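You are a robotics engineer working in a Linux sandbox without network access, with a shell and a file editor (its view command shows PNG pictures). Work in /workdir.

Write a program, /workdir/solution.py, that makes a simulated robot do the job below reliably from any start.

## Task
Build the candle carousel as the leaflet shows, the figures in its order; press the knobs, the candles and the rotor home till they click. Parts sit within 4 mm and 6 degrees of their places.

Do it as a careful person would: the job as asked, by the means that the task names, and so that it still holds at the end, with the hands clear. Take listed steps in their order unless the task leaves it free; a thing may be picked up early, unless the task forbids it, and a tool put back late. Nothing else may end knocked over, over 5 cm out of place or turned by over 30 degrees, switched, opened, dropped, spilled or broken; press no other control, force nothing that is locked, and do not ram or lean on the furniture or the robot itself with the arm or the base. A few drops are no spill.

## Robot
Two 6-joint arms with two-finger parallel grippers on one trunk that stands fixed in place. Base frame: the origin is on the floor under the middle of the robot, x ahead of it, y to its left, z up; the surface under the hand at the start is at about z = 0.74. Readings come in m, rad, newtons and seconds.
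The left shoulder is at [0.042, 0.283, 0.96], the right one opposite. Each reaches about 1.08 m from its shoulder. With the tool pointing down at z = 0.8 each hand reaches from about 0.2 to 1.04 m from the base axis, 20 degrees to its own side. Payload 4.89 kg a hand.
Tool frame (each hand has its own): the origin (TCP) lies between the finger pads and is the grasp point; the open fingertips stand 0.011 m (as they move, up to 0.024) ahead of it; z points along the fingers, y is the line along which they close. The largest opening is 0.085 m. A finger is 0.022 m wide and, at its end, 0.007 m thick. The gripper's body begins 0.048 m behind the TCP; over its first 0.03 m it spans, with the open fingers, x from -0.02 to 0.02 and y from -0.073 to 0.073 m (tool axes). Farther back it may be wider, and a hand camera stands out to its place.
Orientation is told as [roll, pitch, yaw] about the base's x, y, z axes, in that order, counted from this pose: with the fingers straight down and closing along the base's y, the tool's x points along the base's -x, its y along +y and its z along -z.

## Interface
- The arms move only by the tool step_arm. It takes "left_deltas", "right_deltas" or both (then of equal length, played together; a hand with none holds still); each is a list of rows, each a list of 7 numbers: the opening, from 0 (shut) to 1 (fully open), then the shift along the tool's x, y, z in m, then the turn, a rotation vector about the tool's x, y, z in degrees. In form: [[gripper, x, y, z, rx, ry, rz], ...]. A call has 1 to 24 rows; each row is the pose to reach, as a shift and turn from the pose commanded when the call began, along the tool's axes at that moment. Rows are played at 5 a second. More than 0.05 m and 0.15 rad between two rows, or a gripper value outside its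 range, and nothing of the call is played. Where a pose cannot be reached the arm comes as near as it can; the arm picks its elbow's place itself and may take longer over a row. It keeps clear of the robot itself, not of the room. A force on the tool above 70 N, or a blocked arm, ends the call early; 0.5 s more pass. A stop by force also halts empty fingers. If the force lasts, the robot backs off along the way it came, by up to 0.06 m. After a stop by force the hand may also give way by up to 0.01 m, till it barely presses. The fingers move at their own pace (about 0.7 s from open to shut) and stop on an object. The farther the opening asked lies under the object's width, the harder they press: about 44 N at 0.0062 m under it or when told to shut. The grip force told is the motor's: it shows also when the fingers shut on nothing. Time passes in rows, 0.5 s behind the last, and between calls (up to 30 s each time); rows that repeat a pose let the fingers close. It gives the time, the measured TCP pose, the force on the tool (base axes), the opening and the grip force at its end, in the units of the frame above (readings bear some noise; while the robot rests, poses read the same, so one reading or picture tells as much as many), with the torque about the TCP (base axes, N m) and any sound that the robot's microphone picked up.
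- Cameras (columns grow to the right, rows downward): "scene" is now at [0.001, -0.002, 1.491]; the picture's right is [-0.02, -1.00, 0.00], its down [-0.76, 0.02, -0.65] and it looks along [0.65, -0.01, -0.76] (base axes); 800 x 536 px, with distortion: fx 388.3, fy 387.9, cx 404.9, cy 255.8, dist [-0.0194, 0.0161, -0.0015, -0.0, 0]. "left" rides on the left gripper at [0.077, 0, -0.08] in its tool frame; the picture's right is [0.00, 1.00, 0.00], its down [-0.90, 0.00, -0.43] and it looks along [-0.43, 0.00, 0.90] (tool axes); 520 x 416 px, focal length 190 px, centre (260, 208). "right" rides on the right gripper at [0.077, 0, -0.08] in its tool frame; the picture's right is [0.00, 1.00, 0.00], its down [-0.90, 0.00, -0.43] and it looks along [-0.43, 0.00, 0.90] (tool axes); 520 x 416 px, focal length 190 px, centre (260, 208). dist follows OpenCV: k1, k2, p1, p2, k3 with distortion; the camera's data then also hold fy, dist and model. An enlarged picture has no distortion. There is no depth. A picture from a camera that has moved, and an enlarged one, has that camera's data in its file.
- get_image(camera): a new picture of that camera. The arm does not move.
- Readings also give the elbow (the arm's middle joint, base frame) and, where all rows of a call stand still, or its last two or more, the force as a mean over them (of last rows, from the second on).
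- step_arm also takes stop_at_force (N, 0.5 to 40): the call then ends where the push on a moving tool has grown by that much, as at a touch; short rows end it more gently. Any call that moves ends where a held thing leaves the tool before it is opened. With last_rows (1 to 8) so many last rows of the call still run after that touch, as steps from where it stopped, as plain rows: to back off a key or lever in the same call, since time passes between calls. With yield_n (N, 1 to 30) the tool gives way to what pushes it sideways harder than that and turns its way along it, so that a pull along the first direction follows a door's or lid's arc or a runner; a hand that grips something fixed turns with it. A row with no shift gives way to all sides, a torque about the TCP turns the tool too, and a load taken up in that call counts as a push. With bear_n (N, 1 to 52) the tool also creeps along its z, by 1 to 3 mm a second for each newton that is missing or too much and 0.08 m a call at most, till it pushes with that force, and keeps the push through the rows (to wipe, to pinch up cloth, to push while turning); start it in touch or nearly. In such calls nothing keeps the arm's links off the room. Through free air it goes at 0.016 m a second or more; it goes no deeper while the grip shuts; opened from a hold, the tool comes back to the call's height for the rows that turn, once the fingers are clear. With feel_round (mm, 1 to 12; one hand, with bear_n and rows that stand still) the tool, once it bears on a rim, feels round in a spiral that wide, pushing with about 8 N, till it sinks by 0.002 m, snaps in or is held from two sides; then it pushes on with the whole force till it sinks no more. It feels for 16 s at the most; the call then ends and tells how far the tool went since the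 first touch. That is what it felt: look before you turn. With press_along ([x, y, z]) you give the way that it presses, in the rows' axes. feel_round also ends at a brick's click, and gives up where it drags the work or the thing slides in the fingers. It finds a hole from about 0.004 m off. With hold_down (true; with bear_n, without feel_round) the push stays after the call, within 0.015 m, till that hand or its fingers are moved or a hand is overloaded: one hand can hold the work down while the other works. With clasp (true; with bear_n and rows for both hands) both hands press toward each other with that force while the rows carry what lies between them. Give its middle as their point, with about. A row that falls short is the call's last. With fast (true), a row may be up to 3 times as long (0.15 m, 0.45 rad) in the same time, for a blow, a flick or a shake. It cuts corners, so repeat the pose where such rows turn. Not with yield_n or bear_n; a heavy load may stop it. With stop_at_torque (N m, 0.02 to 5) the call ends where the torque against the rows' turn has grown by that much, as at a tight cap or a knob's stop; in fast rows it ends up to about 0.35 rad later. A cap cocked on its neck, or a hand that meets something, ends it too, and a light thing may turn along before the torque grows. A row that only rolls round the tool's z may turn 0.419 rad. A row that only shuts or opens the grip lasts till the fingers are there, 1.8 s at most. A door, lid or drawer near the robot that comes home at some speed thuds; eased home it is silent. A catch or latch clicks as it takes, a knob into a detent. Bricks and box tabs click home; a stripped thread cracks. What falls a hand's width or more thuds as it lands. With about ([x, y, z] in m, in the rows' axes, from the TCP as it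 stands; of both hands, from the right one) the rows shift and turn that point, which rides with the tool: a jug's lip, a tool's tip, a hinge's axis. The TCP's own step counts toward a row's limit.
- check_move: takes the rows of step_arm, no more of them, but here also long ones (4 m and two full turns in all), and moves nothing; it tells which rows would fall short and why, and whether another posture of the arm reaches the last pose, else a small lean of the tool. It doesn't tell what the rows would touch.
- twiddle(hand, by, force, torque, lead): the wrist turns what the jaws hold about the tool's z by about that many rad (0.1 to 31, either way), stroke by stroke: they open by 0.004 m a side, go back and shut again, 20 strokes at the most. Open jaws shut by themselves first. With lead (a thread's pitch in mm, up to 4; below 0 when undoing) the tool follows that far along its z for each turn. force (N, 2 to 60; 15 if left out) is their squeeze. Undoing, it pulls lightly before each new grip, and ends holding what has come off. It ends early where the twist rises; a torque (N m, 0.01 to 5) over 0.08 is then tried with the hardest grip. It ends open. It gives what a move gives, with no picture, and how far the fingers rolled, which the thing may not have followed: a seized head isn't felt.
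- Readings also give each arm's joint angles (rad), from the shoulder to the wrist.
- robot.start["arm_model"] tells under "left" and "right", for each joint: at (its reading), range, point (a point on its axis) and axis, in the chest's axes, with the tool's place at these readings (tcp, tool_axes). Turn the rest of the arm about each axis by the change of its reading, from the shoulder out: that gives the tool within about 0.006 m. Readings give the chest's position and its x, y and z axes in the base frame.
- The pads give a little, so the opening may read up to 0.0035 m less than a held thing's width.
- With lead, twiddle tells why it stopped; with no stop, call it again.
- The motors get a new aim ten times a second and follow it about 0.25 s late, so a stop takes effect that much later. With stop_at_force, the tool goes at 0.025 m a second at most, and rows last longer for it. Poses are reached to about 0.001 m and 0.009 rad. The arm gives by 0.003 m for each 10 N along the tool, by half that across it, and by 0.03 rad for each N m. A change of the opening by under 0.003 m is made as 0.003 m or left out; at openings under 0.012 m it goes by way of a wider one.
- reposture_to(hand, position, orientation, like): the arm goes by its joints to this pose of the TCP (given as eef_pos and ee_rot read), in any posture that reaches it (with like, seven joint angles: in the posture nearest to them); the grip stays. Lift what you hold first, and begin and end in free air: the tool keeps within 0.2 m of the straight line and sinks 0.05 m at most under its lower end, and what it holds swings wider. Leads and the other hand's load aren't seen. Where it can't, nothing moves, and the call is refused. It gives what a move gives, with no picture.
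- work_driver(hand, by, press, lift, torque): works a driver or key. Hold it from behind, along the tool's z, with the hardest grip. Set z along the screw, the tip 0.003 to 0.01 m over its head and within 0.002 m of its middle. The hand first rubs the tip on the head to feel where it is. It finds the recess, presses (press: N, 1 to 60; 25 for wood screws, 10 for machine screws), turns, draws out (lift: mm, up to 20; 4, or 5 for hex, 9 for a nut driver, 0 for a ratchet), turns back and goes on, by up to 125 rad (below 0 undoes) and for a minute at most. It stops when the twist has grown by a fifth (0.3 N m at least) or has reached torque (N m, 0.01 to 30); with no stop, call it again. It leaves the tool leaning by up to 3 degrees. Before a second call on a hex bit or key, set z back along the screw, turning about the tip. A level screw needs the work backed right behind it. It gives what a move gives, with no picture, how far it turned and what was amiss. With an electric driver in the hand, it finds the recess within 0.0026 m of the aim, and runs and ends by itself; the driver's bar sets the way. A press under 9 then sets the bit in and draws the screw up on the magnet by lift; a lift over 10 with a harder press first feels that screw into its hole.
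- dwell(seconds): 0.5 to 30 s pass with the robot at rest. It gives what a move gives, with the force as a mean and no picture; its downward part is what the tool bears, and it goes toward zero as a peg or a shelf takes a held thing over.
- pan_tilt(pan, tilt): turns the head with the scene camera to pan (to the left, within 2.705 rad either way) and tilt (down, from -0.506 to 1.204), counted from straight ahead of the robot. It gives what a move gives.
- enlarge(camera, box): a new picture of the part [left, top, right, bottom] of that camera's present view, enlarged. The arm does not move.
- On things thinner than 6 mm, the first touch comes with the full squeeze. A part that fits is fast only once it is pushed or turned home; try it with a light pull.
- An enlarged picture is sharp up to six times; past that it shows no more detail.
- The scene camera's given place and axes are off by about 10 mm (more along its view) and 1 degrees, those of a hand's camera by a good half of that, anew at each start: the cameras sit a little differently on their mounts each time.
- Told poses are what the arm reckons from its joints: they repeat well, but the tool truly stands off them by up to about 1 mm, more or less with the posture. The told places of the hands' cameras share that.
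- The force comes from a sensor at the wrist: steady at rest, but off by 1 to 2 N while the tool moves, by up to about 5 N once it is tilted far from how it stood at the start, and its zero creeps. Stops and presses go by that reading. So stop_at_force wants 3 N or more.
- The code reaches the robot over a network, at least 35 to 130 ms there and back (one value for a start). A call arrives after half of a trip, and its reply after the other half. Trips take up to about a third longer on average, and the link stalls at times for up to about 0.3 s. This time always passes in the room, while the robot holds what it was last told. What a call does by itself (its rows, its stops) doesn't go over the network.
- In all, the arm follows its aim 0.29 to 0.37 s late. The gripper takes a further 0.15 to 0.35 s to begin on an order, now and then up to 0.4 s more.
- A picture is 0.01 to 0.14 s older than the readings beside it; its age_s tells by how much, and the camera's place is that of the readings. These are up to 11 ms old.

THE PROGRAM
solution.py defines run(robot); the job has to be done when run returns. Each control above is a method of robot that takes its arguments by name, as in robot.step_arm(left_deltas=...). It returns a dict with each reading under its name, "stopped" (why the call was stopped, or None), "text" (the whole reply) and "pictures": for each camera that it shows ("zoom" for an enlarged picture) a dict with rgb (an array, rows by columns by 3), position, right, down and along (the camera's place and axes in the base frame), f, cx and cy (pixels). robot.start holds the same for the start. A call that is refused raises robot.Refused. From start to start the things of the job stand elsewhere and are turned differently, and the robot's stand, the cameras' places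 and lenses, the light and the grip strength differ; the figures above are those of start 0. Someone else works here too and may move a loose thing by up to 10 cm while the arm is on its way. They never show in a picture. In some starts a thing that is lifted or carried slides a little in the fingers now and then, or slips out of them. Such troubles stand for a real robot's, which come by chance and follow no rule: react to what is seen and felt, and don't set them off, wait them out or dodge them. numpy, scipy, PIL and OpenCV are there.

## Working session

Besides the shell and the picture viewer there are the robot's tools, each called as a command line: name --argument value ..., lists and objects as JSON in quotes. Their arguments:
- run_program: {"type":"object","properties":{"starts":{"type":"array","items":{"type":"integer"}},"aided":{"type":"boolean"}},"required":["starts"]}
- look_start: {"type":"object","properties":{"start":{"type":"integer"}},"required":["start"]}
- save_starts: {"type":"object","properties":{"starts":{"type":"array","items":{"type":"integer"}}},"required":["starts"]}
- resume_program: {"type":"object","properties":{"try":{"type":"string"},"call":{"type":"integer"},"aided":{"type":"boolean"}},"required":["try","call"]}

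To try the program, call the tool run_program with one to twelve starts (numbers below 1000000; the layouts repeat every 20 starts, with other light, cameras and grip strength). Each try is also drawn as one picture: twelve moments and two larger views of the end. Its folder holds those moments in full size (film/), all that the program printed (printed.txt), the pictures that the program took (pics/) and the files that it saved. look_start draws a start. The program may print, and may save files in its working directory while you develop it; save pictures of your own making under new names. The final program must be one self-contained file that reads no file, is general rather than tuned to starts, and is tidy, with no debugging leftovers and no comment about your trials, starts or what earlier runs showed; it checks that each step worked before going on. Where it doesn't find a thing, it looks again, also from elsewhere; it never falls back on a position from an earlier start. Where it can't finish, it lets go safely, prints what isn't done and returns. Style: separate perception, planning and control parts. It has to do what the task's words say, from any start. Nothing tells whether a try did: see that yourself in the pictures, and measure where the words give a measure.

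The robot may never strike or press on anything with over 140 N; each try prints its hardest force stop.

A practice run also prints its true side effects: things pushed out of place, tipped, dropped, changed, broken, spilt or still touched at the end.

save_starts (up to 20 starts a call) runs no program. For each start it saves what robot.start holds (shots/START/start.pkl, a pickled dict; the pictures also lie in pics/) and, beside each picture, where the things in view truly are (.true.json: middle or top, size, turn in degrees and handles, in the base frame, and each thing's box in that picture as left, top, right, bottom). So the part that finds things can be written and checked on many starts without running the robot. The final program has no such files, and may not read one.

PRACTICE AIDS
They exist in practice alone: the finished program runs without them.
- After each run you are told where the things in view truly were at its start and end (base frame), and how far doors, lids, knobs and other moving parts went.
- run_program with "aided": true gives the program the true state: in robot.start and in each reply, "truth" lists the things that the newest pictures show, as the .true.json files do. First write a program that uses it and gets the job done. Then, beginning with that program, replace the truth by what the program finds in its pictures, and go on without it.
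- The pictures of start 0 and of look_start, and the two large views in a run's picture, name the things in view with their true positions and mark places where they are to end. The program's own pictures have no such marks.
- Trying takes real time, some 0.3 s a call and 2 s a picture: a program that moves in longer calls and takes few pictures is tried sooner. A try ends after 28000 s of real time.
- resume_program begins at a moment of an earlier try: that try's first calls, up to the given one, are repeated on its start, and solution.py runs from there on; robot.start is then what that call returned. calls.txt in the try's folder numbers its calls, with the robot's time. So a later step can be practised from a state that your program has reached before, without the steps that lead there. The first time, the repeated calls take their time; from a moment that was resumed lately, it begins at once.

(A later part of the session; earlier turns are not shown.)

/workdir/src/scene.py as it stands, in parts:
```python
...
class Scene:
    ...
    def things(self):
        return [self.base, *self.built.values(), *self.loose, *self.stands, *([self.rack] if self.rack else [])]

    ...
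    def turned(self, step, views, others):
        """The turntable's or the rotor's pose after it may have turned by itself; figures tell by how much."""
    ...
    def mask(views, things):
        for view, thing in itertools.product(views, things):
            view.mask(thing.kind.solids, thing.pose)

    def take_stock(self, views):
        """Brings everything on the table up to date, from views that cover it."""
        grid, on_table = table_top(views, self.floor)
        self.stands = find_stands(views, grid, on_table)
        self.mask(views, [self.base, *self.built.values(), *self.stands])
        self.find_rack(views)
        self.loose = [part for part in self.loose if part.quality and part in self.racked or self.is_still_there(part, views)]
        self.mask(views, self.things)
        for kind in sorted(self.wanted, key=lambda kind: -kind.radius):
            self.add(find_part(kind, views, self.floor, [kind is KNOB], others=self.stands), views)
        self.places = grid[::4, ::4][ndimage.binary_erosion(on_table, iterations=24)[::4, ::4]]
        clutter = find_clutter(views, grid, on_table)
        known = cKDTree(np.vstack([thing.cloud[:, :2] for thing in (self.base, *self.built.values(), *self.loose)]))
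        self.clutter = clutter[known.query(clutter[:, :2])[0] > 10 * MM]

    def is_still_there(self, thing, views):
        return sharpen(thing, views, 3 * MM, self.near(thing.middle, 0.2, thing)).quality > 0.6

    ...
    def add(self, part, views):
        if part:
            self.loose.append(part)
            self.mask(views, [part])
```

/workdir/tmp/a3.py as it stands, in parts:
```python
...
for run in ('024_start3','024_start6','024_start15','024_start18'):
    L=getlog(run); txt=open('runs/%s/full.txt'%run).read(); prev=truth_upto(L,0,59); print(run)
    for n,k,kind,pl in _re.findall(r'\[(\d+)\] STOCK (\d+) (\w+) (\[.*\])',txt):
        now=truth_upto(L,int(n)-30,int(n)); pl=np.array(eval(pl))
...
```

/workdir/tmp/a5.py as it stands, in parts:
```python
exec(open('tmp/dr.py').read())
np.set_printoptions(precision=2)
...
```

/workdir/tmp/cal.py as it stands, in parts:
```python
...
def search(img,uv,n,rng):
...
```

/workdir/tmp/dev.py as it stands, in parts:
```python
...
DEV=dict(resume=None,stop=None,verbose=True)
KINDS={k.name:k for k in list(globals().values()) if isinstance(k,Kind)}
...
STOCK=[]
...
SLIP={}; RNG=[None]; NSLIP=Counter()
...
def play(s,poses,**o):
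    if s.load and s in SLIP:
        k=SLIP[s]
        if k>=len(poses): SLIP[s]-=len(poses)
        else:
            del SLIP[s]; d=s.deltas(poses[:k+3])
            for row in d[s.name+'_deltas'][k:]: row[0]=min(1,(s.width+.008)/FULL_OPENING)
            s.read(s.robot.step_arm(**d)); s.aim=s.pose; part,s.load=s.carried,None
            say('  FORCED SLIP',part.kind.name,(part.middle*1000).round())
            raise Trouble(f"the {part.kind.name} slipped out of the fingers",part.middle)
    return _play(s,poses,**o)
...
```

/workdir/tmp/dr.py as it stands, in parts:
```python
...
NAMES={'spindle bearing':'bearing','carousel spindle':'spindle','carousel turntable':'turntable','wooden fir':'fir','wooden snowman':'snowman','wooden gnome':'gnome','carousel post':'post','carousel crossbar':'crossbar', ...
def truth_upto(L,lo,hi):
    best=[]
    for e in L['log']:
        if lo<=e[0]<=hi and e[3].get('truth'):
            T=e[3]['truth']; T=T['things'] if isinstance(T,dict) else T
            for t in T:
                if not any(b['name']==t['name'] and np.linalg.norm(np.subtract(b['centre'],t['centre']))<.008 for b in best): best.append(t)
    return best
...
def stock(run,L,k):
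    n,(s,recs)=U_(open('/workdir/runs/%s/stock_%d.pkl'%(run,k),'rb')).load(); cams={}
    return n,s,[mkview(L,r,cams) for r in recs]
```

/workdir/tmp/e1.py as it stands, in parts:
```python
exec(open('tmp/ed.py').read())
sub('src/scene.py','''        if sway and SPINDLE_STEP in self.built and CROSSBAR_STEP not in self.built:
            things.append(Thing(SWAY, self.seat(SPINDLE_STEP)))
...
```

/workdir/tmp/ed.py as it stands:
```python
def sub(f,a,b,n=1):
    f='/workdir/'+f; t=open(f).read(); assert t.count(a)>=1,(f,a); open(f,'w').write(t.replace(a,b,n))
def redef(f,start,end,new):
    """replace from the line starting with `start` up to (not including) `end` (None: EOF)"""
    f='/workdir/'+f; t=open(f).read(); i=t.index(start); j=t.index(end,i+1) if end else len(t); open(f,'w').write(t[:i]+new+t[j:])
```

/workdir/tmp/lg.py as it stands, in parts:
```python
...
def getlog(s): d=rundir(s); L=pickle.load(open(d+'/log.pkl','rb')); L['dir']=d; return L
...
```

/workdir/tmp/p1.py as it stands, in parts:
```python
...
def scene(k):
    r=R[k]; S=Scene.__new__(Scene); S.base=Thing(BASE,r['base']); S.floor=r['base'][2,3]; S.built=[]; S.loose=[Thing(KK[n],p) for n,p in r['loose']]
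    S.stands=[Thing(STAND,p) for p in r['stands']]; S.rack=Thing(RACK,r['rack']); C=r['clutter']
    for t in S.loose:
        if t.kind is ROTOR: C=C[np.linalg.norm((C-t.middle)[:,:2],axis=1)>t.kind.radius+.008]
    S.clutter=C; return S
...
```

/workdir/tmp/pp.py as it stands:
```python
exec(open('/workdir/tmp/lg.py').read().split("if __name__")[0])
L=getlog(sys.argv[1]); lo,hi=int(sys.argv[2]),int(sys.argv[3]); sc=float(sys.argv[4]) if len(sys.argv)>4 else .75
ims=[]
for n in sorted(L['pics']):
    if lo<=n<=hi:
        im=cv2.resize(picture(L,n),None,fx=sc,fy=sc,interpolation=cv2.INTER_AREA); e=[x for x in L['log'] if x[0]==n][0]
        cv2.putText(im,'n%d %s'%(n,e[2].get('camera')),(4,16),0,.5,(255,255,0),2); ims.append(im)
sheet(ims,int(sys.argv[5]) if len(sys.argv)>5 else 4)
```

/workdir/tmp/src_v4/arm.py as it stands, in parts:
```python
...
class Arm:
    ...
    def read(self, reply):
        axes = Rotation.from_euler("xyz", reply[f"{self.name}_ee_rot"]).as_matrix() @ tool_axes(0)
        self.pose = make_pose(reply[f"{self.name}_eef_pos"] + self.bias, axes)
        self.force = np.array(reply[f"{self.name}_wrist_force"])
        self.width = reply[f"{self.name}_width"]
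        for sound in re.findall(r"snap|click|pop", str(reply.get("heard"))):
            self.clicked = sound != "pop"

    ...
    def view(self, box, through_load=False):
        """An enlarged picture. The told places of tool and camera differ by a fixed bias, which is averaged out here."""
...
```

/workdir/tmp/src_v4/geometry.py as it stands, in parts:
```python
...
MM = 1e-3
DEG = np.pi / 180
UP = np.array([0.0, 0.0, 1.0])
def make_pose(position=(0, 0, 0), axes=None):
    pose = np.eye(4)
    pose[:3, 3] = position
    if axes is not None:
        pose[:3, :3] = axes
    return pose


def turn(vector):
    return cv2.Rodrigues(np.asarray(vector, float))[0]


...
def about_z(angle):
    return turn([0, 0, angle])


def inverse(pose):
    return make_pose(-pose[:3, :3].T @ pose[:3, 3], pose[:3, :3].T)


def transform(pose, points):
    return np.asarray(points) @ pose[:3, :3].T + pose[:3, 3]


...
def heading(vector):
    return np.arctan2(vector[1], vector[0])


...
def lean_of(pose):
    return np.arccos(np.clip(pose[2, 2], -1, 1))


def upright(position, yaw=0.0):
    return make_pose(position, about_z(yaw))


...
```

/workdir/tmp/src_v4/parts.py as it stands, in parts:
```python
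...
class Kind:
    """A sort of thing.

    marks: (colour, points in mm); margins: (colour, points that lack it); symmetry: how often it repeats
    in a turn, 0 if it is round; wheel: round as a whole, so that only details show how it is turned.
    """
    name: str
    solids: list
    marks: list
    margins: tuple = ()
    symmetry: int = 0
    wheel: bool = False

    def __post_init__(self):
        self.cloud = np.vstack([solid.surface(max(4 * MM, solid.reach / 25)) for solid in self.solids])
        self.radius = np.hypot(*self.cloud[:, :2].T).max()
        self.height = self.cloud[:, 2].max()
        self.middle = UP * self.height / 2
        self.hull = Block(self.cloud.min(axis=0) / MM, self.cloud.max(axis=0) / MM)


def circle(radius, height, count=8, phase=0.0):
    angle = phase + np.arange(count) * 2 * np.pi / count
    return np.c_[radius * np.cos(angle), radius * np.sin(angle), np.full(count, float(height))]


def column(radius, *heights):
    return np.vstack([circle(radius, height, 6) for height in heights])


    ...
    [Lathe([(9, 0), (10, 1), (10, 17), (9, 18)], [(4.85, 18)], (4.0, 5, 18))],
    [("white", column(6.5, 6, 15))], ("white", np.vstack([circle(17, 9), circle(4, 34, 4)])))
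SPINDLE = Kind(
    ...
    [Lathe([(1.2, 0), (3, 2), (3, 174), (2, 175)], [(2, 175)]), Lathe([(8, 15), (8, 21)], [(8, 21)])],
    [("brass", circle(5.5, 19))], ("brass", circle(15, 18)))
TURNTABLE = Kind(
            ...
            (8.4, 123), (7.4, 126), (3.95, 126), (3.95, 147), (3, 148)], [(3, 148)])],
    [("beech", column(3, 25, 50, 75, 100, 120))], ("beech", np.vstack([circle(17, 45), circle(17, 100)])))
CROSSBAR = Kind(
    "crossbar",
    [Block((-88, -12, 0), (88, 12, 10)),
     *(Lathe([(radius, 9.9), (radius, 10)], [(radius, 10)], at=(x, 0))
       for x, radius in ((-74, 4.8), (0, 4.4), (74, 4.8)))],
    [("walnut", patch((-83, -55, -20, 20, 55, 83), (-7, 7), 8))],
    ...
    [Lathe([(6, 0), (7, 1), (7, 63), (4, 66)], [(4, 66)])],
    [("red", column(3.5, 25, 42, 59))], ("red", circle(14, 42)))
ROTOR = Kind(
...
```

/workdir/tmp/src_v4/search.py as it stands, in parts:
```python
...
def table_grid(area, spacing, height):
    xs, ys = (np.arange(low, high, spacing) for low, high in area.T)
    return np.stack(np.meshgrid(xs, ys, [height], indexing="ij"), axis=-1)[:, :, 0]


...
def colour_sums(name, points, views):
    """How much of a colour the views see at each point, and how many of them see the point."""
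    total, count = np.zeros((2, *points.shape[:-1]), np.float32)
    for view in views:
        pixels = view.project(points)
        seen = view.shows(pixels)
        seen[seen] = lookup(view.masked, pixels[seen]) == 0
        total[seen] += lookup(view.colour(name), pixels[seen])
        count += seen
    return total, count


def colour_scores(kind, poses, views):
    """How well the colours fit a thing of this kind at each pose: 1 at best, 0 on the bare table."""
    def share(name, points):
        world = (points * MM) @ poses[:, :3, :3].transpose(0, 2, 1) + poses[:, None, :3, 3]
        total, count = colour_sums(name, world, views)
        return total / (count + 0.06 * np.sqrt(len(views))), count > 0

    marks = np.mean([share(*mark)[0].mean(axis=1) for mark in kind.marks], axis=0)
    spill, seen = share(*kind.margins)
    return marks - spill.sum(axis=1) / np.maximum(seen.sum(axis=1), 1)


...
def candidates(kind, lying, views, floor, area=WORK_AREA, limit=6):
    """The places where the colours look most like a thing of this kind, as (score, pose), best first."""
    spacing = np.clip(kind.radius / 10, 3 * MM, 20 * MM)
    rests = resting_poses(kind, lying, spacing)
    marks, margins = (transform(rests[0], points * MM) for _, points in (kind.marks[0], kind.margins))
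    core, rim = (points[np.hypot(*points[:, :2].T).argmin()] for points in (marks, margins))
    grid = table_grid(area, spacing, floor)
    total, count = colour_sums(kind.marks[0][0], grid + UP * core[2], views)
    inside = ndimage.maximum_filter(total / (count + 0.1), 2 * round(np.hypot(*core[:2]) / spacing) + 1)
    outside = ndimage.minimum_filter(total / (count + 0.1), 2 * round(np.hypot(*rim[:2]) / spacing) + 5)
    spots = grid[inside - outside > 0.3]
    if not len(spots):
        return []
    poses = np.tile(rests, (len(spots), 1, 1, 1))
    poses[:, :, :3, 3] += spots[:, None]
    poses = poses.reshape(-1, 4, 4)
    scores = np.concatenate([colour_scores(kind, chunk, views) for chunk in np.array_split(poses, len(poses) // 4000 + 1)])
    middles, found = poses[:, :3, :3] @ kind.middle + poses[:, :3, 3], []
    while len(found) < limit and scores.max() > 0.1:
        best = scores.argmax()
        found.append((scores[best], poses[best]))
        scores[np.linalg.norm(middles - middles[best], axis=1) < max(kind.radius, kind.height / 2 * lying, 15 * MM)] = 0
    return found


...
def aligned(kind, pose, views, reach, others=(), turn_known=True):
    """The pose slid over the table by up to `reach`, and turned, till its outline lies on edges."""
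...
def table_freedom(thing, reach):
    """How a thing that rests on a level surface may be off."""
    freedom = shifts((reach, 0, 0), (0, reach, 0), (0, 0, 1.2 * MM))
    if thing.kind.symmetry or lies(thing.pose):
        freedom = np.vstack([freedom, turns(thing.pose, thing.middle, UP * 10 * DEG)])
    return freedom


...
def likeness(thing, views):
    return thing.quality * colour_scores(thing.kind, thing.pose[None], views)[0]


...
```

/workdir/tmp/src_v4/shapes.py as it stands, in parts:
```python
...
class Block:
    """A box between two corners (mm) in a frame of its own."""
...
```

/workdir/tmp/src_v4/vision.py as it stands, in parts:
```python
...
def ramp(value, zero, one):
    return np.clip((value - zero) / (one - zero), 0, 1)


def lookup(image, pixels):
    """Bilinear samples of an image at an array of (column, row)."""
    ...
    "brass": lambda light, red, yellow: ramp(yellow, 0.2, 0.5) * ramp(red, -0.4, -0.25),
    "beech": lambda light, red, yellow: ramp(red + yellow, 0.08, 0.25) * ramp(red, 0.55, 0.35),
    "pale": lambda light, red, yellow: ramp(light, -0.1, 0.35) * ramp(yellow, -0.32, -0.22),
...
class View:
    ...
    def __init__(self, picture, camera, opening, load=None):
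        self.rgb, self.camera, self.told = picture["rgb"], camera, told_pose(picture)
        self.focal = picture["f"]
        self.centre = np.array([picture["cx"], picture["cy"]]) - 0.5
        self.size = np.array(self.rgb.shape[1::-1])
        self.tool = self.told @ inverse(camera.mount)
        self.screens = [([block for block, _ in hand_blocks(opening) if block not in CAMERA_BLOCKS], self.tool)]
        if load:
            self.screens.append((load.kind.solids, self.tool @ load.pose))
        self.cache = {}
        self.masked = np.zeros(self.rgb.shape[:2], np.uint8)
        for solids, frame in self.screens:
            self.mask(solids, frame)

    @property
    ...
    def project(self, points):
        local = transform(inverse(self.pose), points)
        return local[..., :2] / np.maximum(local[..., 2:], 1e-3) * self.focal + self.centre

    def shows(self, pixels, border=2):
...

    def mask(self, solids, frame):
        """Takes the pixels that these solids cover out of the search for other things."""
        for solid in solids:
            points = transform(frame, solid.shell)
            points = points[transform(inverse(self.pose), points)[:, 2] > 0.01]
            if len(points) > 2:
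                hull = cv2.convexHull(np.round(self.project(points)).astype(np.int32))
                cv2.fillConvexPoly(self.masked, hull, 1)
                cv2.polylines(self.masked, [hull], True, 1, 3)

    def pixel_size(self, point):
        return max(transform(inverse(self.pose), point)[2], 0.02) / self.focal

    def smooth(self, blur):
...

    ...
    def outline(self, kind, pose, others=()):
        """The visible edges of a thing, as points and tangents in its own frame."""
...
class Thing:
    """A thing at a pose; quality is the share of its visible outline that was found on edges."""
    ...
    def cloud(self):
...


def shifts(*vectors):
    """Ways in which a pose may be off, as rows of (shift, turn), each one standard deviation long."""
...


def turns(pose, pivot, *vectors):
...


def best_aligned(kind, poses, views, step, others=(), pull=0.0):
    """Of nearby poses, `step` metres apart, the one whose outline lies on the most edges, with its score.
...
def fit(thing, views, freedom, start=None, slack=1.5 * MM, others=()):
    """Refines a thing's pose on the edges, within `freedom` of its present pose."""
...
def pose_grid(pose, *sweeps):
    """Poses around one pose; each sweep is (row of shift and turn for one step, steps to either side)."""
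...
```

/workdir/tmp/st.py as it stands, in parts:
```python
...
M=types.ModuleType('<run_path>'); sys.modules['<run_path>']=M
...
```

```bash
cd /workdir; cat > src/fallen.py <<'E'
from search import *
# ======================================================================================
# Perception, part 3: searching for a part that has fallen, and may rest anyhow on anything.
# ======================================================================================

FALL_HEIGHTS = np.arange(4, 110, 4) * MM


def closest_views(views, point, count=10):
    showing = [view for view in views if view.shows(view.project(point), 10)]
    return sorted(showing, key=lambda view: view.pixel_size(point))[:count]


def coloured_spots(kind, views, floor, area, others):
    """Points over an area at which the views agree on this kind's colour, and how well; none on other things."""
    spots = np.vstack([table_grid(area, 4 * MM, floor + height).reshape(-1, 3) for height in FALL_HEIGHTS])
    total, count = colour_sums(kind.colour, spots, views)
    shares = total / (count + 1)
    spots, shares = spots[shares > 0.3], shares[shares > 0.3]
    apart = cKDTree(np.vstack([other.cloud for other in others])).query(spots)[0] > 4 * MM
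    return spots[apart], shares[apart]


def posed(kind, axes, spots):
    """Poses with these axes that put the middle of a kind's main colour on these spots."""
    poses = np.tile(np.eye(4), (len(axes), 1, 1))
    poses[:, :3, :3], poses[:, :3, 3] = axes, spots - axes @ kind.core
    return poses


def best_coloured(kind, lean, spots, shares, views, floor, limit=3):
    """The poses that lean about so much and fit the colours best: many are drawn at random, and a few improved."""
    random = np.random.default_rng(0)
    count = int(np.clip(20 * len(spots) * kind.length / 0.05, 3000, 30000))
    angles = random.uniform(-np.pi, np.pi, (count, 3)) * (1, 0, 1) + np.outer(random.normal(lean, 10 * DEG, count), (0, 1, 0))
    cores = random.choice(spots, count, p=shares ** 4 / np.sum(shares ** 4))
    poses = posed(kind, Rotation.from_euler("ZYZ", angles).as_matrix(), cores)
    poses = poses[np.minimum(poses[:, 2, 3], poses[:, 2, 3] + poses[:, 2, 2] * kind.height) > floor - 6 * MM]
    scores, found = colour_scores(kind, poses, views), []
    while len(found) < limit and scores.max(initial=0) > 0.1:
        pose = poses[scores.argmax()]
        for spread in np.array([5, 5, 3, 3, 2, 1]) * MM:
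            steps = random.normal(0, spread, (200, 6)) * np.linspace(0, 1, 200)[:, None] ** 0.3
            trials = posed(kind, Rotation.from_rotvec(2 * steps[:, 3:] / kind.length).as_matrix() @ pose[:3, :3],
                           transform(pose, kind.core) + steps[:, :3])
            pose = trials[colour_scores(kind, trials, views).argmax()]
        found.append(pose)
        gaps = poses[:, :3, :3] @ kind.core + poses[:, :3, 3] - transform(poses[scores.argmax()], kind.core)
        scores[np.linalg.norm(gaps, axis=1) < max(kind.length / 4, 12 * MM)] = 0
    return found


def measure_freely(thing, views, others):
    """Measures a thing that may be a few millimetres off in every way."""
    kind, pose = thing.kind, thing.pose
    if kind.wheel:
        pose = aligned(kind, pose, views, 6 * MM, others, turn_known=False)
    for step in (2 * MM, 1 * MM):
        x, y, z = pose[:3, :3].T * step
        swings = turns(pose, transform(pose, kind.middle), *(2 * np.array([x, y, z]) / kind.length))
        along, across, spin = ((x, (z, y), swings[1:]) if kind is CROSSBAR else (z, (x, y), swings[:2]))
        for sweeps in ([(shifts(along)[0], 7)], [(row, 2) for row in (*shifts(*across), *spin)]):
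            pose = best_aligned(kind, pose_grid(pose, *sweeps), views, step, others)[1]
    swing = min(6 * MM / kind.length, 10 * DEG)
    freedom = np.vstack([shifts(*np.eye(3) * 3 * MM), turns(pose, transform(pose, kind.middle), *np.eye(3) * swing)])
    seen = fit(Thing(kind, pose), views, freedom, slack=2 * MM, others=others)
    if lean_of(seen.pose) < 6 * DEG:
        level = Thing(kind, upright(seen.middle - kind.middle, heading(seen.pose[:3, 0])))
        level = fit(level, views, table_freedom(level, 2 * MM), others=others)
        return level if level.quality > seen.quality - 0.03 else seen
    return seen


def find_fallen(kind, views, floor, area, others):
    """The likeliest thing of this kind over an area, apart from the other things; or None."""
    spots, shares = coloured_spots(kind, views, floor, area, others)
    found = []
    for lean in ((0,) if kind.symmetry else (0, np.pi / 2)) if len(spots) else ():
        for rough in best_coloured(kind, lean, spots, shares, views, floor):
            middle = transform(rough, kind.middle)
            close = closest_views(views, middle)
            near = [other for other in others if np.linalg.norm(other.middle - middle) < 0.12 + other.kind.length / 2]
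            flipped = rough @ make_pose(UP * kind.height, turn([np.pi, 0, 0]))
            for pose in (rough,) if kind.symmetry else (rough, flipped):
                found.append(measure_freely(Thing(kind, pose), close, near))
    thing = max(found, key=lambda thing: likeness(thing, views), default=None)
    return thing if thing and thing.quality > 0.5 and likeness(thing, views) > 0.15 else None
E
cat > tmp/e2.py <<'E'
exec(open('tmp/ed.py').read())
sub('src/parts.py','''        self.hull = Block(self.cloud.min(axis=0) / MM, self.cloud.max(axis=0) / MM)
''','''        self.length = max(self.height, 2 * self.radius)
        self.hull = Block(self.cloud.min(axis=0) / MM, self.cloud.max(axis=0) / MM)
        self.colour, self.core = (self.marks[0][0], self.marks[0][1].mean(axis=0) * MM) if self.marks else ("white", None)
''')
sub('src/parts.py','''[("brass", circle(5.5, 19))], ("brass", circle(15, 18)))''','''[("brass", circle(5.5, 18)), ("white", column(1, 45, 70, 95, 120, 145, 168)[::3])], ("brass", circle(15, 18)))''')
sub('src/parts.py','''[("beech", column(3, 25, 50, 75, 100, 120))], ("beech", np.vstack([circle(17, 45), circle(17, 100)])))''','''[("beech", np.vstack([column(3, 5, 35, 60, 85, 118), column(1, 143)]))],
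    ("beech", np.vstack([circle(15, 35), circle(15, 110), circle(3, -8, 4), circle(3, 156, 4)])))''')
sub('src/parts.py','''[("red", column(3.5, 25, 42, 59))], ("red", circle(14, 42)))''','''[("red", column(3.5, 5, 22, 40, 59))], ("red", np.vstack([circle(14, 22), circle(14, 52), circle(3, -7, 4), circle(3, 74, 4)])))''')
sub('src/vision.py','''ramp(red + yellow, 0.08, 0.25) * ramp(red, 0.55, 0.35),''','''ramp(yellow, 0.04, 0.1) * ramp(yellow, 0.55, 0.4) * ramp(red, 0.02, 0.06)
    * ramp(red, 0.45, 0.3),''')
sub('src/vision.py','''        self.cache = {}
        self.masked = np.zeros(self.rgb.shape[:2], np.uint8)
        for solids, frame in self.screens:
            self.mask(solids, frame)
''','''        self.cache = {}
        self.mask([])
''')
redef('src/vision.py','    def mask(self, solids, frame):','    def pixel_size','''    def mask(self, things):
        """Takes the pixels that the hand and these things cover out of the search for other things."""
        self.masked = np.zeros(self.rgb.shape[:2], np.uint8)
        for solids, frame in (*self.screens, *((thing.kind.solids, thing.pose) for thing in things)):
            for solid in solids:
                points = transform(frame, solid.shell)
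                points = points[transform(inverse(self.pose), points)[:, 2] > 0.01]
                if len(points) > 2:
                    hull = cv2.convexHull(np.round(self.project(points)).astype(np.int32))
                    cv2.fillConvexPoly(self.masked, hull, 1)
                    cv2.polylines(self.masked, [hull], True, 1, 3)

''')
sub('src/search.py','''    def share(name, points):
''','''    if len(poses) > 4000:
        return np.concatenate([colour_scores(kind, half, views) for half in np.array_split(poses, 2)])

    def share(name, points):
''')
sub('src/search.py','''np.concatenate([colour_scores(kind, chunk, views) for chunk in np.array_split(poses, len(poses) // 4000 + 1)])''','''colour_scores(kind, poses, views)''')
sub('src/scene.py','''        for view, thing in itertools.product(views, things):
            view.mask(thing.kind.solids, thing.pose)
''','''        for view in views:
            view.mask(things)
''')
sub('src/scene.py','''            self.mask(views, [part])''','''            self.mask(views, self.things)''')
E
python tmp/e2.py; ./mk "DEV['verbose']=False"; cat > tmp/a6.py <<'E'
exec(open('tmp/dr.py').read())
import time
M.DEV['verbose']=False; M.fit=M._fit
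def overlay(v,t,text):
    im=v.rgb[...,::-1].copy(); P,T=v.outline(t.kind,t.pose)
    for p in v.project(transform(t.pose,P)): cv2.circle(im,tuple(np.round(p).astype(int)),1,(0,255,0),-1)
    cv2.putText(im,text,(4,16),0,.5,(255,255,0),2); return im
ims=[]
for run in sys.argv[1].split(','):
    L=getlog(run); txt=open('runs/%s/full.txt'%run).read(); found=[]
    for n,k,kind,pl in _re.findall(r'\[(\d+)\] STOCK (\d+) (\w+) (\[.*\])',txt):
        if len(sys.argv)>2 and k not in sys.argv[2].split(','): continue
        if 'FORCED SLIP' not in txt.split('STOCK %s '%k)[0].split('STOCK')[-1]: continue
        n,s,V=stock(run,L,int(k)); now=truth_upto(L,int(n)-50,int(n)); pl=np.array(eval(pl)); K=KINDS[kind]
        t0=time.time(); found=[f for f in found if s.is_still_there(f,V)]; others=s.things+found
        s.mask(V,[t for t in others if t.kind.colour==K.colour])
        t=find_fallen(K,V,s.floor,pl[:2]+[[-.25],[.25]],others)
        T=[x for x in now if NAMES.get(x['name'])==kind]
        if t:
            found.append(t); b=min(T,key=lambda x:np.linalg.norm(x['centre']-t.middle))
            print(run[4:],k,kind,'q%.2f l%.2f'%(t.quality,likeness(t,V)),'err',(t.middle-b['centre'])*1000,'tilt %.0f/%s'%(lean_of(t.pose)/DEG,b['tilt']),'z%.0f'%(b['centre'][2]*1000-740),'%.0fs'%(time.time()-t0),flush=True)
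        else: print(run[4:],k,kind,'NONE',[(x['centre'],x['tilt']) for x in T],flush=True)
E
(python tmp/a6.py 024_start3,024_start15 > tmp/o1.txt 2>&1 &  python tmp/a6.py 024_start6,024_start18 > tmp/o2.txt 2>&1; wait); cat tmp/o1.txt tmp/o2.txt
```

```text
2542 lines
start3 2 candle q0.83 l0.50 err [ -2.7 -46.3  -4. ] tilt 178/0 z38 6s
start3 3 post q0.83 l0.48 err [ 0.9 -1.   0.4] tilt 90/90 z28 8s
start3 4 spindle q0.79 l0.64 err [-0.5 -1.   0.7] tilt 82/82 z19 8s
start3 5 gnome q0.87 l0.70 err [ 1.2 -0.8  0.4] tilt 0/0 z26 5s
start3 6 bearing q0.79 l0.54 err [ 1.2 -1.8  0.6] tilt 97/90 z10 5s
start3 7 candle q0.99 l0.71 err [ 0.4 -1.  -0.5] tilt 179/0 z52 7s
start3 8 post q0.78 l0.54 err [ 0.9 -1.1  0.6] tilt 76/76 z23 11s
start3 9 snowman q0.79 l0.55 err [ 0.6 -0.7  1.7] tilt 0/0 z23 6s
start3 10 fir q0.79 l0.65 err [ 0.4 -0.7  0.2] tilt 0/0 z26 6s
start3 11 knob q0.85 l0.66 err [ 1.1 -0.5  0.4] tilt 91/90 z9 5s
start3 12 crossbar q0.89 l0.85 err [-3.3 -0.9  0.5] tilt 0/0 z5 5s
start3 13 rotor q0.91 l0.84 err [ 0.   0.7 -0.3] tilt 0/0 z21 6s
start3 14 turntable q0.82 l0.45 err [ 0.9 -1.1  0.3] tilt 0/0 z12 7s
start15 2 candle q0.79 l0.51 err [-12.9 -45.1   1.1] tilt 0/0 z38 5s
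start15 3 post q0.74 l0.46 err [-1.2  0.8  1.1] tilt 90/90 z8 9s
start15 4 spindle q0.88 l0.34 err [-1.6  1.5  0.7] tilt 0/0 z92 7s
start15 6 bearing q0.78 l0.55 err [ 0.1 -0.5  0.1] tilt 177/0 z9 4s
start15 9 snowman q0.88 l0.63 err [-1.4  0.9  1.6] tilt 0/0 z41 7s
start15 10 knob q0.84 l0.64 err [-0.  -0.9 -0.2] tilt 90/90 z9 4s
start15 11 crossbar q0.82 l0.79 err [-0.9  0.4  0.5] tilt 0/0 z5 4s
start15 12 rotor q0.72 l0.65 err [ 1.2 -1.2 -0.1] tilt 0/0 z21 5s
start15 13 turntable q0.71 l0.38 err [-2.1  0.2  1.6] tilt 0/0 z12 6s
start6 2 candle q0.77 l0.42 err [  8.6 -42.6  -2.7] tilt 179/0 z38 6s
start6 3 post q0.63 l0.41 err [ 3.9  2.1 -0.2] tilt 0/0 z94 9s
start6 4 spindle q0.66 l0.31 err [5.5 1.5 0.3] tilt 93/92 z6 7s
start6 5 gnome q0.57 l0.34 err [-204.6  173.3  -54.2] tilt 168/0 z51 4s
start6 7 post q0.61 l0.36 err [5.7 0.9 1.8] tilt 91/90 z8 8s
start6 8 snowman q0.54 l0.28 err [5.6 3.  1.4] tilt 0/0 z43 8s
start6 9 rotor NONE [([0.696, 0.062, 0.761], 0)]
start6 10 candle q0.74 l0.51 err [ 4.2  3.3 -0.8] tilt 91/90 z7 6s
start18 2 candle q0.83 l0.53 err [ -8.  -44.9   0.3] tilt 1/0 z38 5s
start18 3 post q0.89 l0.59 err [-1.1  2.1 -0.4] tilt 0/0 z79 8s
start18 4 spindle NONE [([0.761, -0.159, 0.833], 2)]
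start18 5 gnome q0.87 l0.37 err [-0.6  1.1  0.2] tilt 96/96 z28 6s
start18 6 bearing q0.76 l0.57 err [-0.5  1.4 -1.8] tilt 171/90 z10 4s
start18 7 candle q0.89 l0.69 err [-0.3  1.6  0.1] tilt 90/90 z7 7s
start18 8 post q0.72 l0.43 err [0.  1.4 0.5] tilt 0/1 z79 9s
start18 9 snowman q0.81 l0.52 err [-1.3  1.6  1.2] tilt 0/0 z23 6s
start18 10 knob q0.90 l0.69 err [-0.9  1.2  0. ] tilt 91/90 z9 4s
start18 11 crossbar NONE [([0.601, 0.076, 0.777], 0)]
start18 12 rotor q0.81 l0.72 err [ 0.7 -0.3 -1.4] tilt 0/0 z21 6s
start18 13 turntable q0.73 l0.42 err [1.2 0.2 0.1] tilt 0/0 z12 6s
start18 14 candle q0.95 l0.59 err [-0.6  2.2 -2.2] tilt 180/0 z38 6s
```

```bash
cd /workdir; grep "cal \|sharpen base\|heard" runs/024_start6/full.txt | cut -c1-150 | head -12; grep "cal " runs/021_start6/full.txt runs/024_start3/full.txt| cut -c1-150; python tmp/pp.py 024_start6 31 59 .45 5; python - <<'E'
exec(open('/workdir/tmp/dr.py').read())
L=getlog('024_start6'); last=None
for e in L['log']:
    T=e[3].get('truth') or []
    for t in (T['things'] if isinstance(T,dict) else T):
        if t['name']=='carousel base' and (t['centre'],t['yaw'])!=last: last=(t['centre'],t['yaw']); print(e[0],last)
E
```

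```text
[45]   cal 5 q0.23 [ 5.  -2.3  0.1  0.  -0.  -0.5] [-0.7 -2.2  3.7  0.   0.1  0.1]
[57]   cal 4 q0.06 [ 0.1 -0.   0.8 -0.   0.   0.1] [ 1.9 -0.9  9.8  0.   0.  -0.1]
[92]   fit#9 sharpen base q0.07 [ 0.2  0.3  0.   0.  -0.   0.1]
[92]   fit#10 sharpen base q0.34 [ 0.3  0.8  2.   0.   0.  -0.2]
[142]   ! heard: thud
[162]   fit#18 sharpen base q0.08 [ 0.3  0.2 -0.   0.  -0.   0.1]
[162]   fit#19 sharpen base q0.38 [ 0.4  1.1  2.   0.   0.  -0.4]
[212]   ! heard: thud
[232]   fit#27 sharpen base q0.10 [-0.2  0.  -0.4  0.   0.   0. ]
[232]   fit#28 sharpen base q0.37 [ 0.2  0.9  2.   0.   0.  -0.2]
[297]   fit#36 sharpen base q0.10 [-0.   0.  -0.1 -0.   0.  -0.2]
[297]   fit#37 sharpen base q0.35 [ 0.2  0.9  1.9  0.   0.  -0.2]
runs/021_start6/full.txt:[45]   cal 5 q0.93 [ 0.5  0.7  0.2  0.   0.  -0.1] [-3.2 -5.2  0.5  0.1  0.3 -0.2]
runs/021_start6/full.txt:[57]   cal 4 q0.97 [-1.3 -1.3 -0.8  0.   0.   0.1] [ 1.8 -2.  10.3 -0.2 -0.   0. ]
runs/024_start3/full.txt:[45]   cal 5 q0.96 [ 0.8 -0.9  1.  -0.   0.  -0.1] [ 2.7 -3.9  3.2  0.4 -0.2  0.3]
runs/024_start3/full.txt:[59]   cal 5 q0.96 [-1.4  2.3 -1.1 -0.   0.  -0. ] [ 0.9 -1.2  3.7  0.  -0.4  0.3]
1 ([0.495, -0.097, 0.756], 1.0)
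38 ([0.418, -0.044, 0.756], -14.0)
```

View /workdir/tmp/a.png

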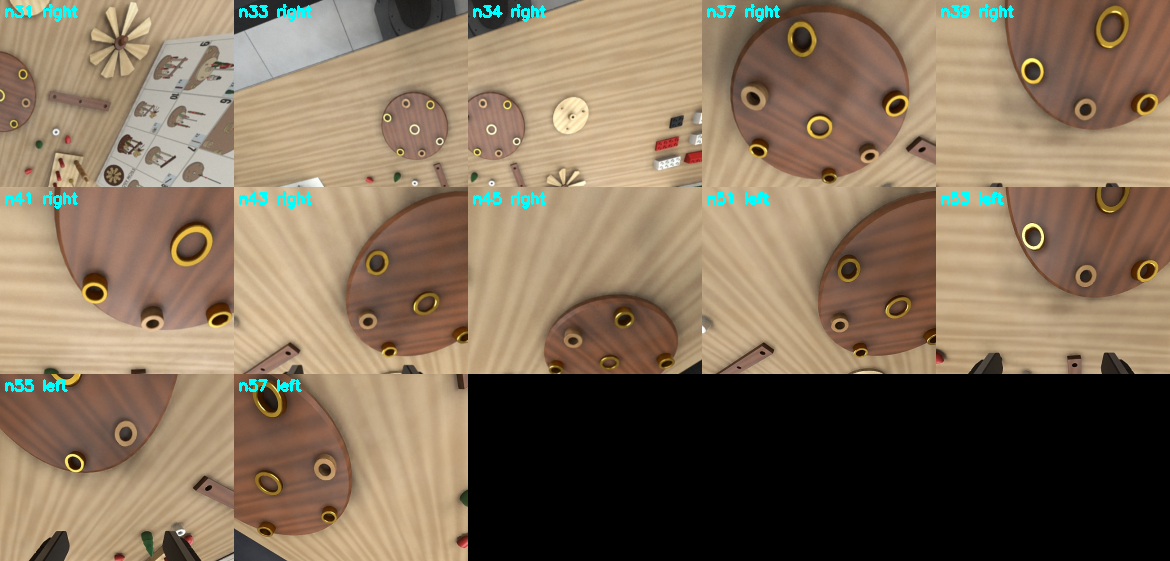

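```bash
cd /workdir; cat > tmp/a7.py <<'E'
exec(open('tmp/dr.py').read())
rows=[]
for run,k,name in (('024_start15',6,'bearing'),('024_start18',6,'bearing'),('024_start3',6,'bearing'),('024_start18',7,'candle'),('024_start3',7,'candle')):
    L=getlog(run); n,s,V=stock(run,L,k); T=[t for t in truth_upto(L,n-30,n) if NAMES.get(t['name'])==name]
    t=max(T,key=lambda t:t['tilt']+t['centre'][2]*100); c=np.array(t['centre']); row=[]
    for v in closest_views(V,c,9):
        p=v.project(c); r=(.02 if name=='bearing' else .05)/v.pixel_size(c); sc=85/r
        row.append(cv2.warpAffine(v.rgb[...,::-1],np.array([[sc,0,85-sc*p[0]],[0,sc,85-sc*p[1]]]),(170,170),flags=cv2.INTER_CUBIC))
    rows.append(np.hstack(row))
cv2.imwrite('tmp/a.png',np.vstack(rows))
E
python tmp/a7.py
```

```text
Traceback (most recent call last):
  File "/workdir/tmp/a7.py", line 10, in <module>
    cv2.imwrite('tmp/a.png',np.vstack(rows))
                            ~~~~~~~~~^^^^^^
ValueError: all the input array dimensions except for the concatenation axis must match exactly, but along dimension 1, the array at index 0 has size 1530 and the array at index 4 has size 1190
```

View /workdir/tmp/a.png

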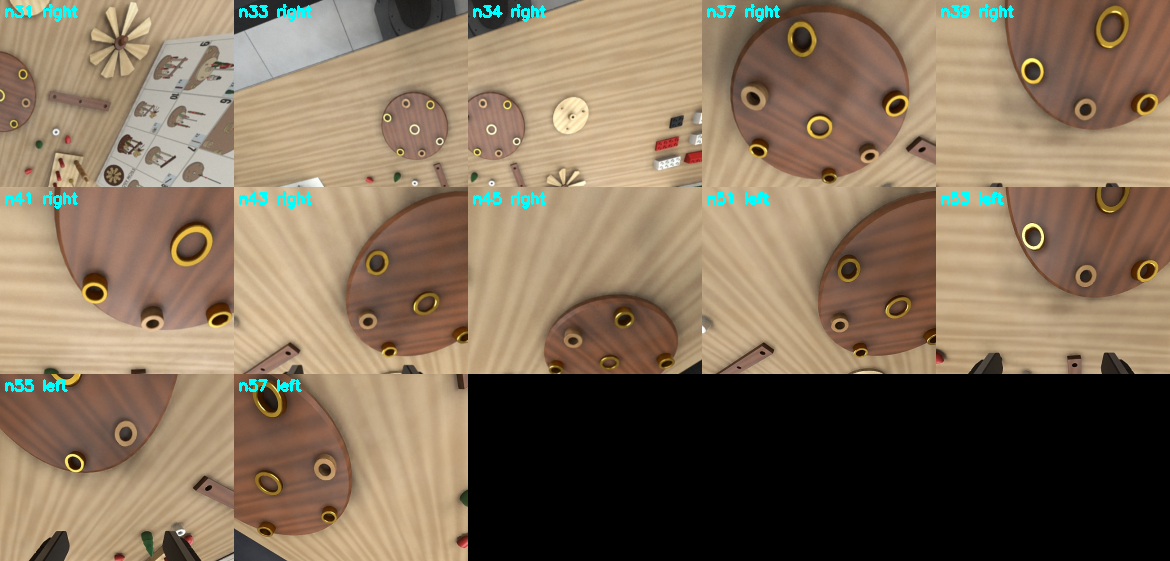

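```bash
cd /workdir; sed -i 's/closest_views(V,c,9)/closest_views(V,c,7)/' tmp/a7.py; python tmp/a7.py
```

```text
(no output)
```

View /workdir/tmp/a.png

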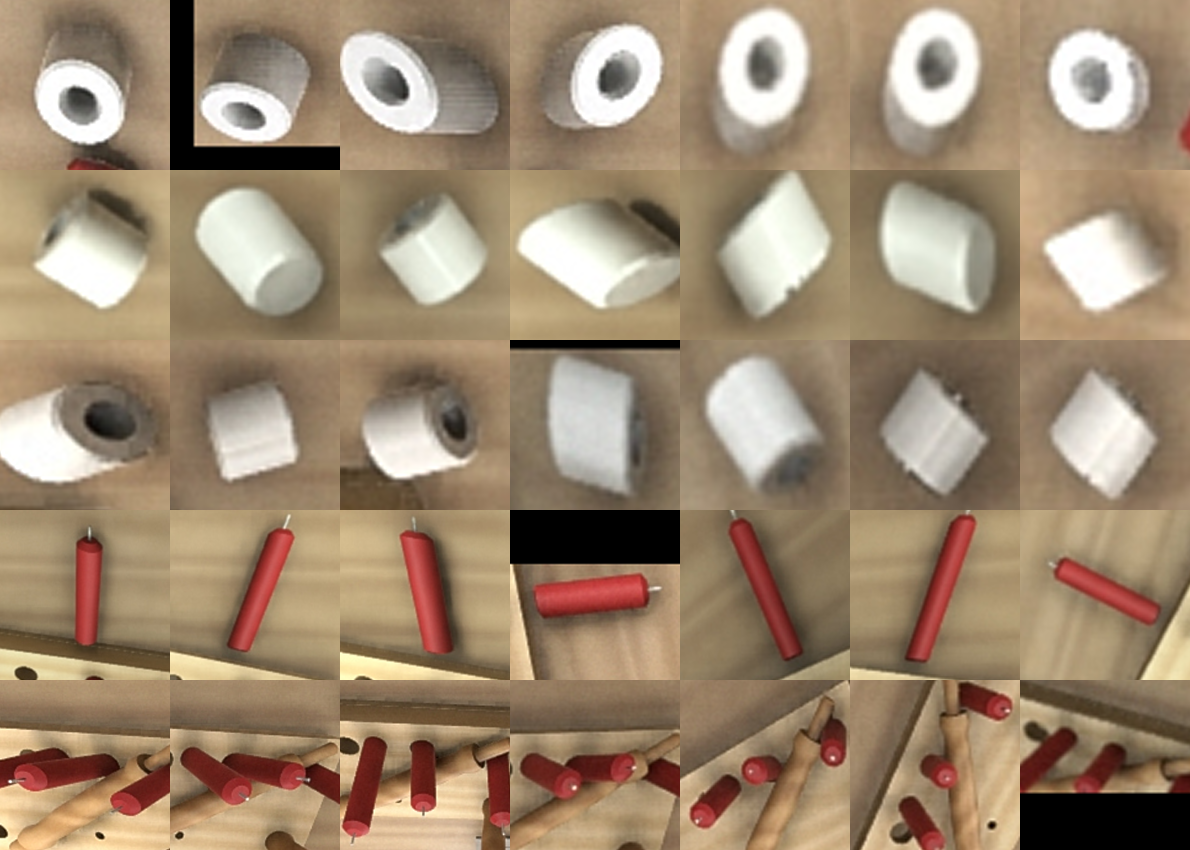

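```bash
cd /workdir; cat > tmp/e3.py <<'E'
exec(open('tmp/ed.py').read())
sub('src/parts.py','''    in a turn, 0 if it is round; wheel: round as a whole, so that only details show how it is turned.
''','''    in a turn, 0 if it is round; wheel: round as a whole, so that only details show how it is turned;
    telltale: where the two ends look alike, the height of the spot that marks the top and the radius around it.
''')
sub('src/parts.py','''    wheel: bool = False
''','''    wheel: bool = False
    telltale: tuple = ()
''')
sub('src/parts.py','''("white", np.vstack([circle(17, 9), circle(4, 34, 4)])))''','''("white", np.vstack([circle(17, 9), circle(4, 34, 4)])), telltale=(18, 7))''')
sub('src/parts.py','''("red", np.vstack([circle(14, 22), circle(14, 52), circle(3, -7, 4), circle(3, 74, 4)])))''','''
    ("red", np.vstack([circle(14, 22), circle(14, 52), circle(3, -7, 4), circle(3, 74, 4)])), telltale=(70, 3))''')
sub('src/parts.py','''40, 59))], \n''','''40, 59))],\n''')
redef('src/fallen.py','def find_fallen',None,'''def top_contrast(thing, views):
    """How much the hole or the wick that marks a thing's top stands out."""
    if not thing.kind.telltale:
        return 0.0
    height, radius = thing.kind.telltale
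    spot, ring = (transform(thing.pose, circle(each, height) * MM) for each in (0.6, radius))
    tones = [[lookup(view.smooth(1.0), view.project(points)) for points in (spot, ring)] for view in views]
    return np.mean([np.linalg.norm(inner - np.median(outer, axis=0), axis=1).max() for inner, outer in tones])


def look_alikes(thing):
    """The poses that a round thing's own may be mistaken for."""
    kind = thing.kind
    choices = [thing.pose[:3, :3] @ turn([np.pi, 0, 0])]
    if kind.height < 3 * kind.radius:
        choices = [np.eye(3), turn([np.pi, 0, 0]), *(about_z(k * np.pi / 4) @ turn([0, np.pi / 2, 0]) for k in range(8))]
    return [] if kind.symmetry else [make_pose(thing.middle - axes @ kind.middle, axes) for axes in choices]


def find_fallen(kind, views, floor, area, others, hints=()):
    """The likeliest thing of this kind over an area, apart from the other things, or None; hints: poses to try."""
    def measured(pose):
        middle = transform(pose, kind.middle)
        near = [other for other in others if np.linalg.norm(other.middle - middle) < 0.12 + other.kind.length / 2]
        return measure_freely(Thing(kind, pose), closest_views(views, middle), near)

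    spots, shares = coloured_spots(kind, views, floor, area, others)
    leans = () if not len(spots) else (0,) if kind.symmetry else (0, np.pi / 2)
    roughs = [pose for lean in leans for pose in best_coloured(kind, lean, spots, shares, views, floor)]
    best = max(map(measured, [*roughs, *hints]), key=lambda thing: likeness(thing, views), default=None)
    if best is None or likeness(best, views) < 0.1:
        return None
    close = closest_views(views, best.middle)
    best = max([best, *map(measured, look_alikes(best))],
               key=lambda thing: thing.quality + 0.5 * (likeness(thing, views) + top_contrast(thing, close)))
    return best if best.quality > 0.55 and likeness(best, views) > 0.15 else None
''')
E
python tmp/e3.py; ./mk "DEV['verbose']=False"; python - <<'E'
t=open('/workdir/tmp/a6.py').read()
t=t.replace("if t:\n            found","if t:\n            if K.telltale: print('      ',[(round(x.quality,2),round(top_contrast(x,closest_views(V,t.middle)),2)) for x in [t]+[measure_freely(Thing(K,p),closest_views(V,t.middle),others) for p in look_alikes(t)]].__str__().replace('np.float64','').replace('np.float32',''))\n            found")
t=t.replace("and k not in sys","and kind not in sys")
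open('/workdir/tmp/a6.py','w').write(t)
E
(python tmp/a6.py 024_start3,024_start15 candle,bearing,knob > tmp/o1.txt 2>&1 &  python tmp/a6.py 024_start6,024_start18 candle,bearing,knob > tmp/o2.txt 2>&1; wait); cat tmp/o1.txt tmp/o2.txt | tr -d '()'
```

```text
2567 lines
       [0.83, 0.08, 0.77, 0.19]
start3 2 candle q0.83 l0.49 err [ -2.7 -46.3  -4. ] tilt 178/0 z38 5s
       [0.79, 0.39, 0.44, 0.14, 0.71, 0.23, 0.74, 0.24, 0.73, 0.24, 0.8, 0.37, 0.79, 0.39, 0.7, 0.13, 0.71, 0.13, 0.75, 0.19, 0.71, 0.17]
start3 6 bearing q0.79 l0.55 err [ 1.1 -1.8  0.6] tilt 95/90 z10 6s
       [0.94, 0.38, 0.98, 0.27]
start3 7 candle q0.94 l0.67 err [ 0.7 -1.   1.3] tilt 0/0 z52 6s
start3 11 knob q0.85 l0.66 err [ 1.1 -0.5  0.3] tilt 91/90 z9 5s
       [0.79, 0.3, 0.8, 0.29]
start15 2 candle q0.79 l0.51 err [-12.9 -45.1   1.1] tilt 0/0 z38 5s
       [0.76, 1.29, 0.76, 1.29, 0.78, 0.61, 0.6, 0.32, 0.58, 0.3, 0.69, 0.17, 0.56, 0.17, 0.62, 0.28, 0.64, 0.26, 0.69, 0.42, 0.62, 0.37]
start15 6 bearing q0.76 l0.52 err [ 0.1 -0.4  0.2] tilt 0/0 z9 6s
start15 10 knob q0.84 l0.64 err [-0.  -0.9 -0.2] tilt 90/90 z9 5s
       [0.68, 0.19, 0.72, 0.09]
start6 2 candle q0.68 l0.40 err [  8.7 -42.9   0.9] tilt 0/0 z38 5s
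       [0.74, 0.21, 0.73, 0.02]
start6 10 candle q0.74 l0.51 err [ 4.2  3.3 -0.8] tilt 91/90 z7 5s
       [0.83, 0.24, 0.8, 0.27]
start18 2 candle q0.83 l0.53 err [ -8.  -44.9   0.3] tilt 1/0 z38 5s
       [0.91, 0.14, 0.5, 0.12, 0.75, 0.21, 0.83, 0.11, 0.83, 0.12, 0.78, 0.09, 0.68, 0.07, 0.92, 0.15, 0.9, 0.15, 0.7, 0.1, 0.71, 0.12]
start18 6 bearing q0.91 l0.63 err [-0.5  1.9 -0.4] tilt 90/90 z10 5s
       [0.89, 0.25, 0.87, 0.07]
start18 7 candle q0.89 l0.70 err [-0.3  1.6  0.1] tilt 90/90 z7 6s
start18 10 knob q0.89 l0.69 err [-0.9  1.1 -0.1] tilt 91/90 z9 5s
       [0.87, 0.34, 0.93, 0.12]
start18 14 candle q0.87 l0.55 err [-0.6  2.3  0.1] tilt 1/0 z38 7s
```

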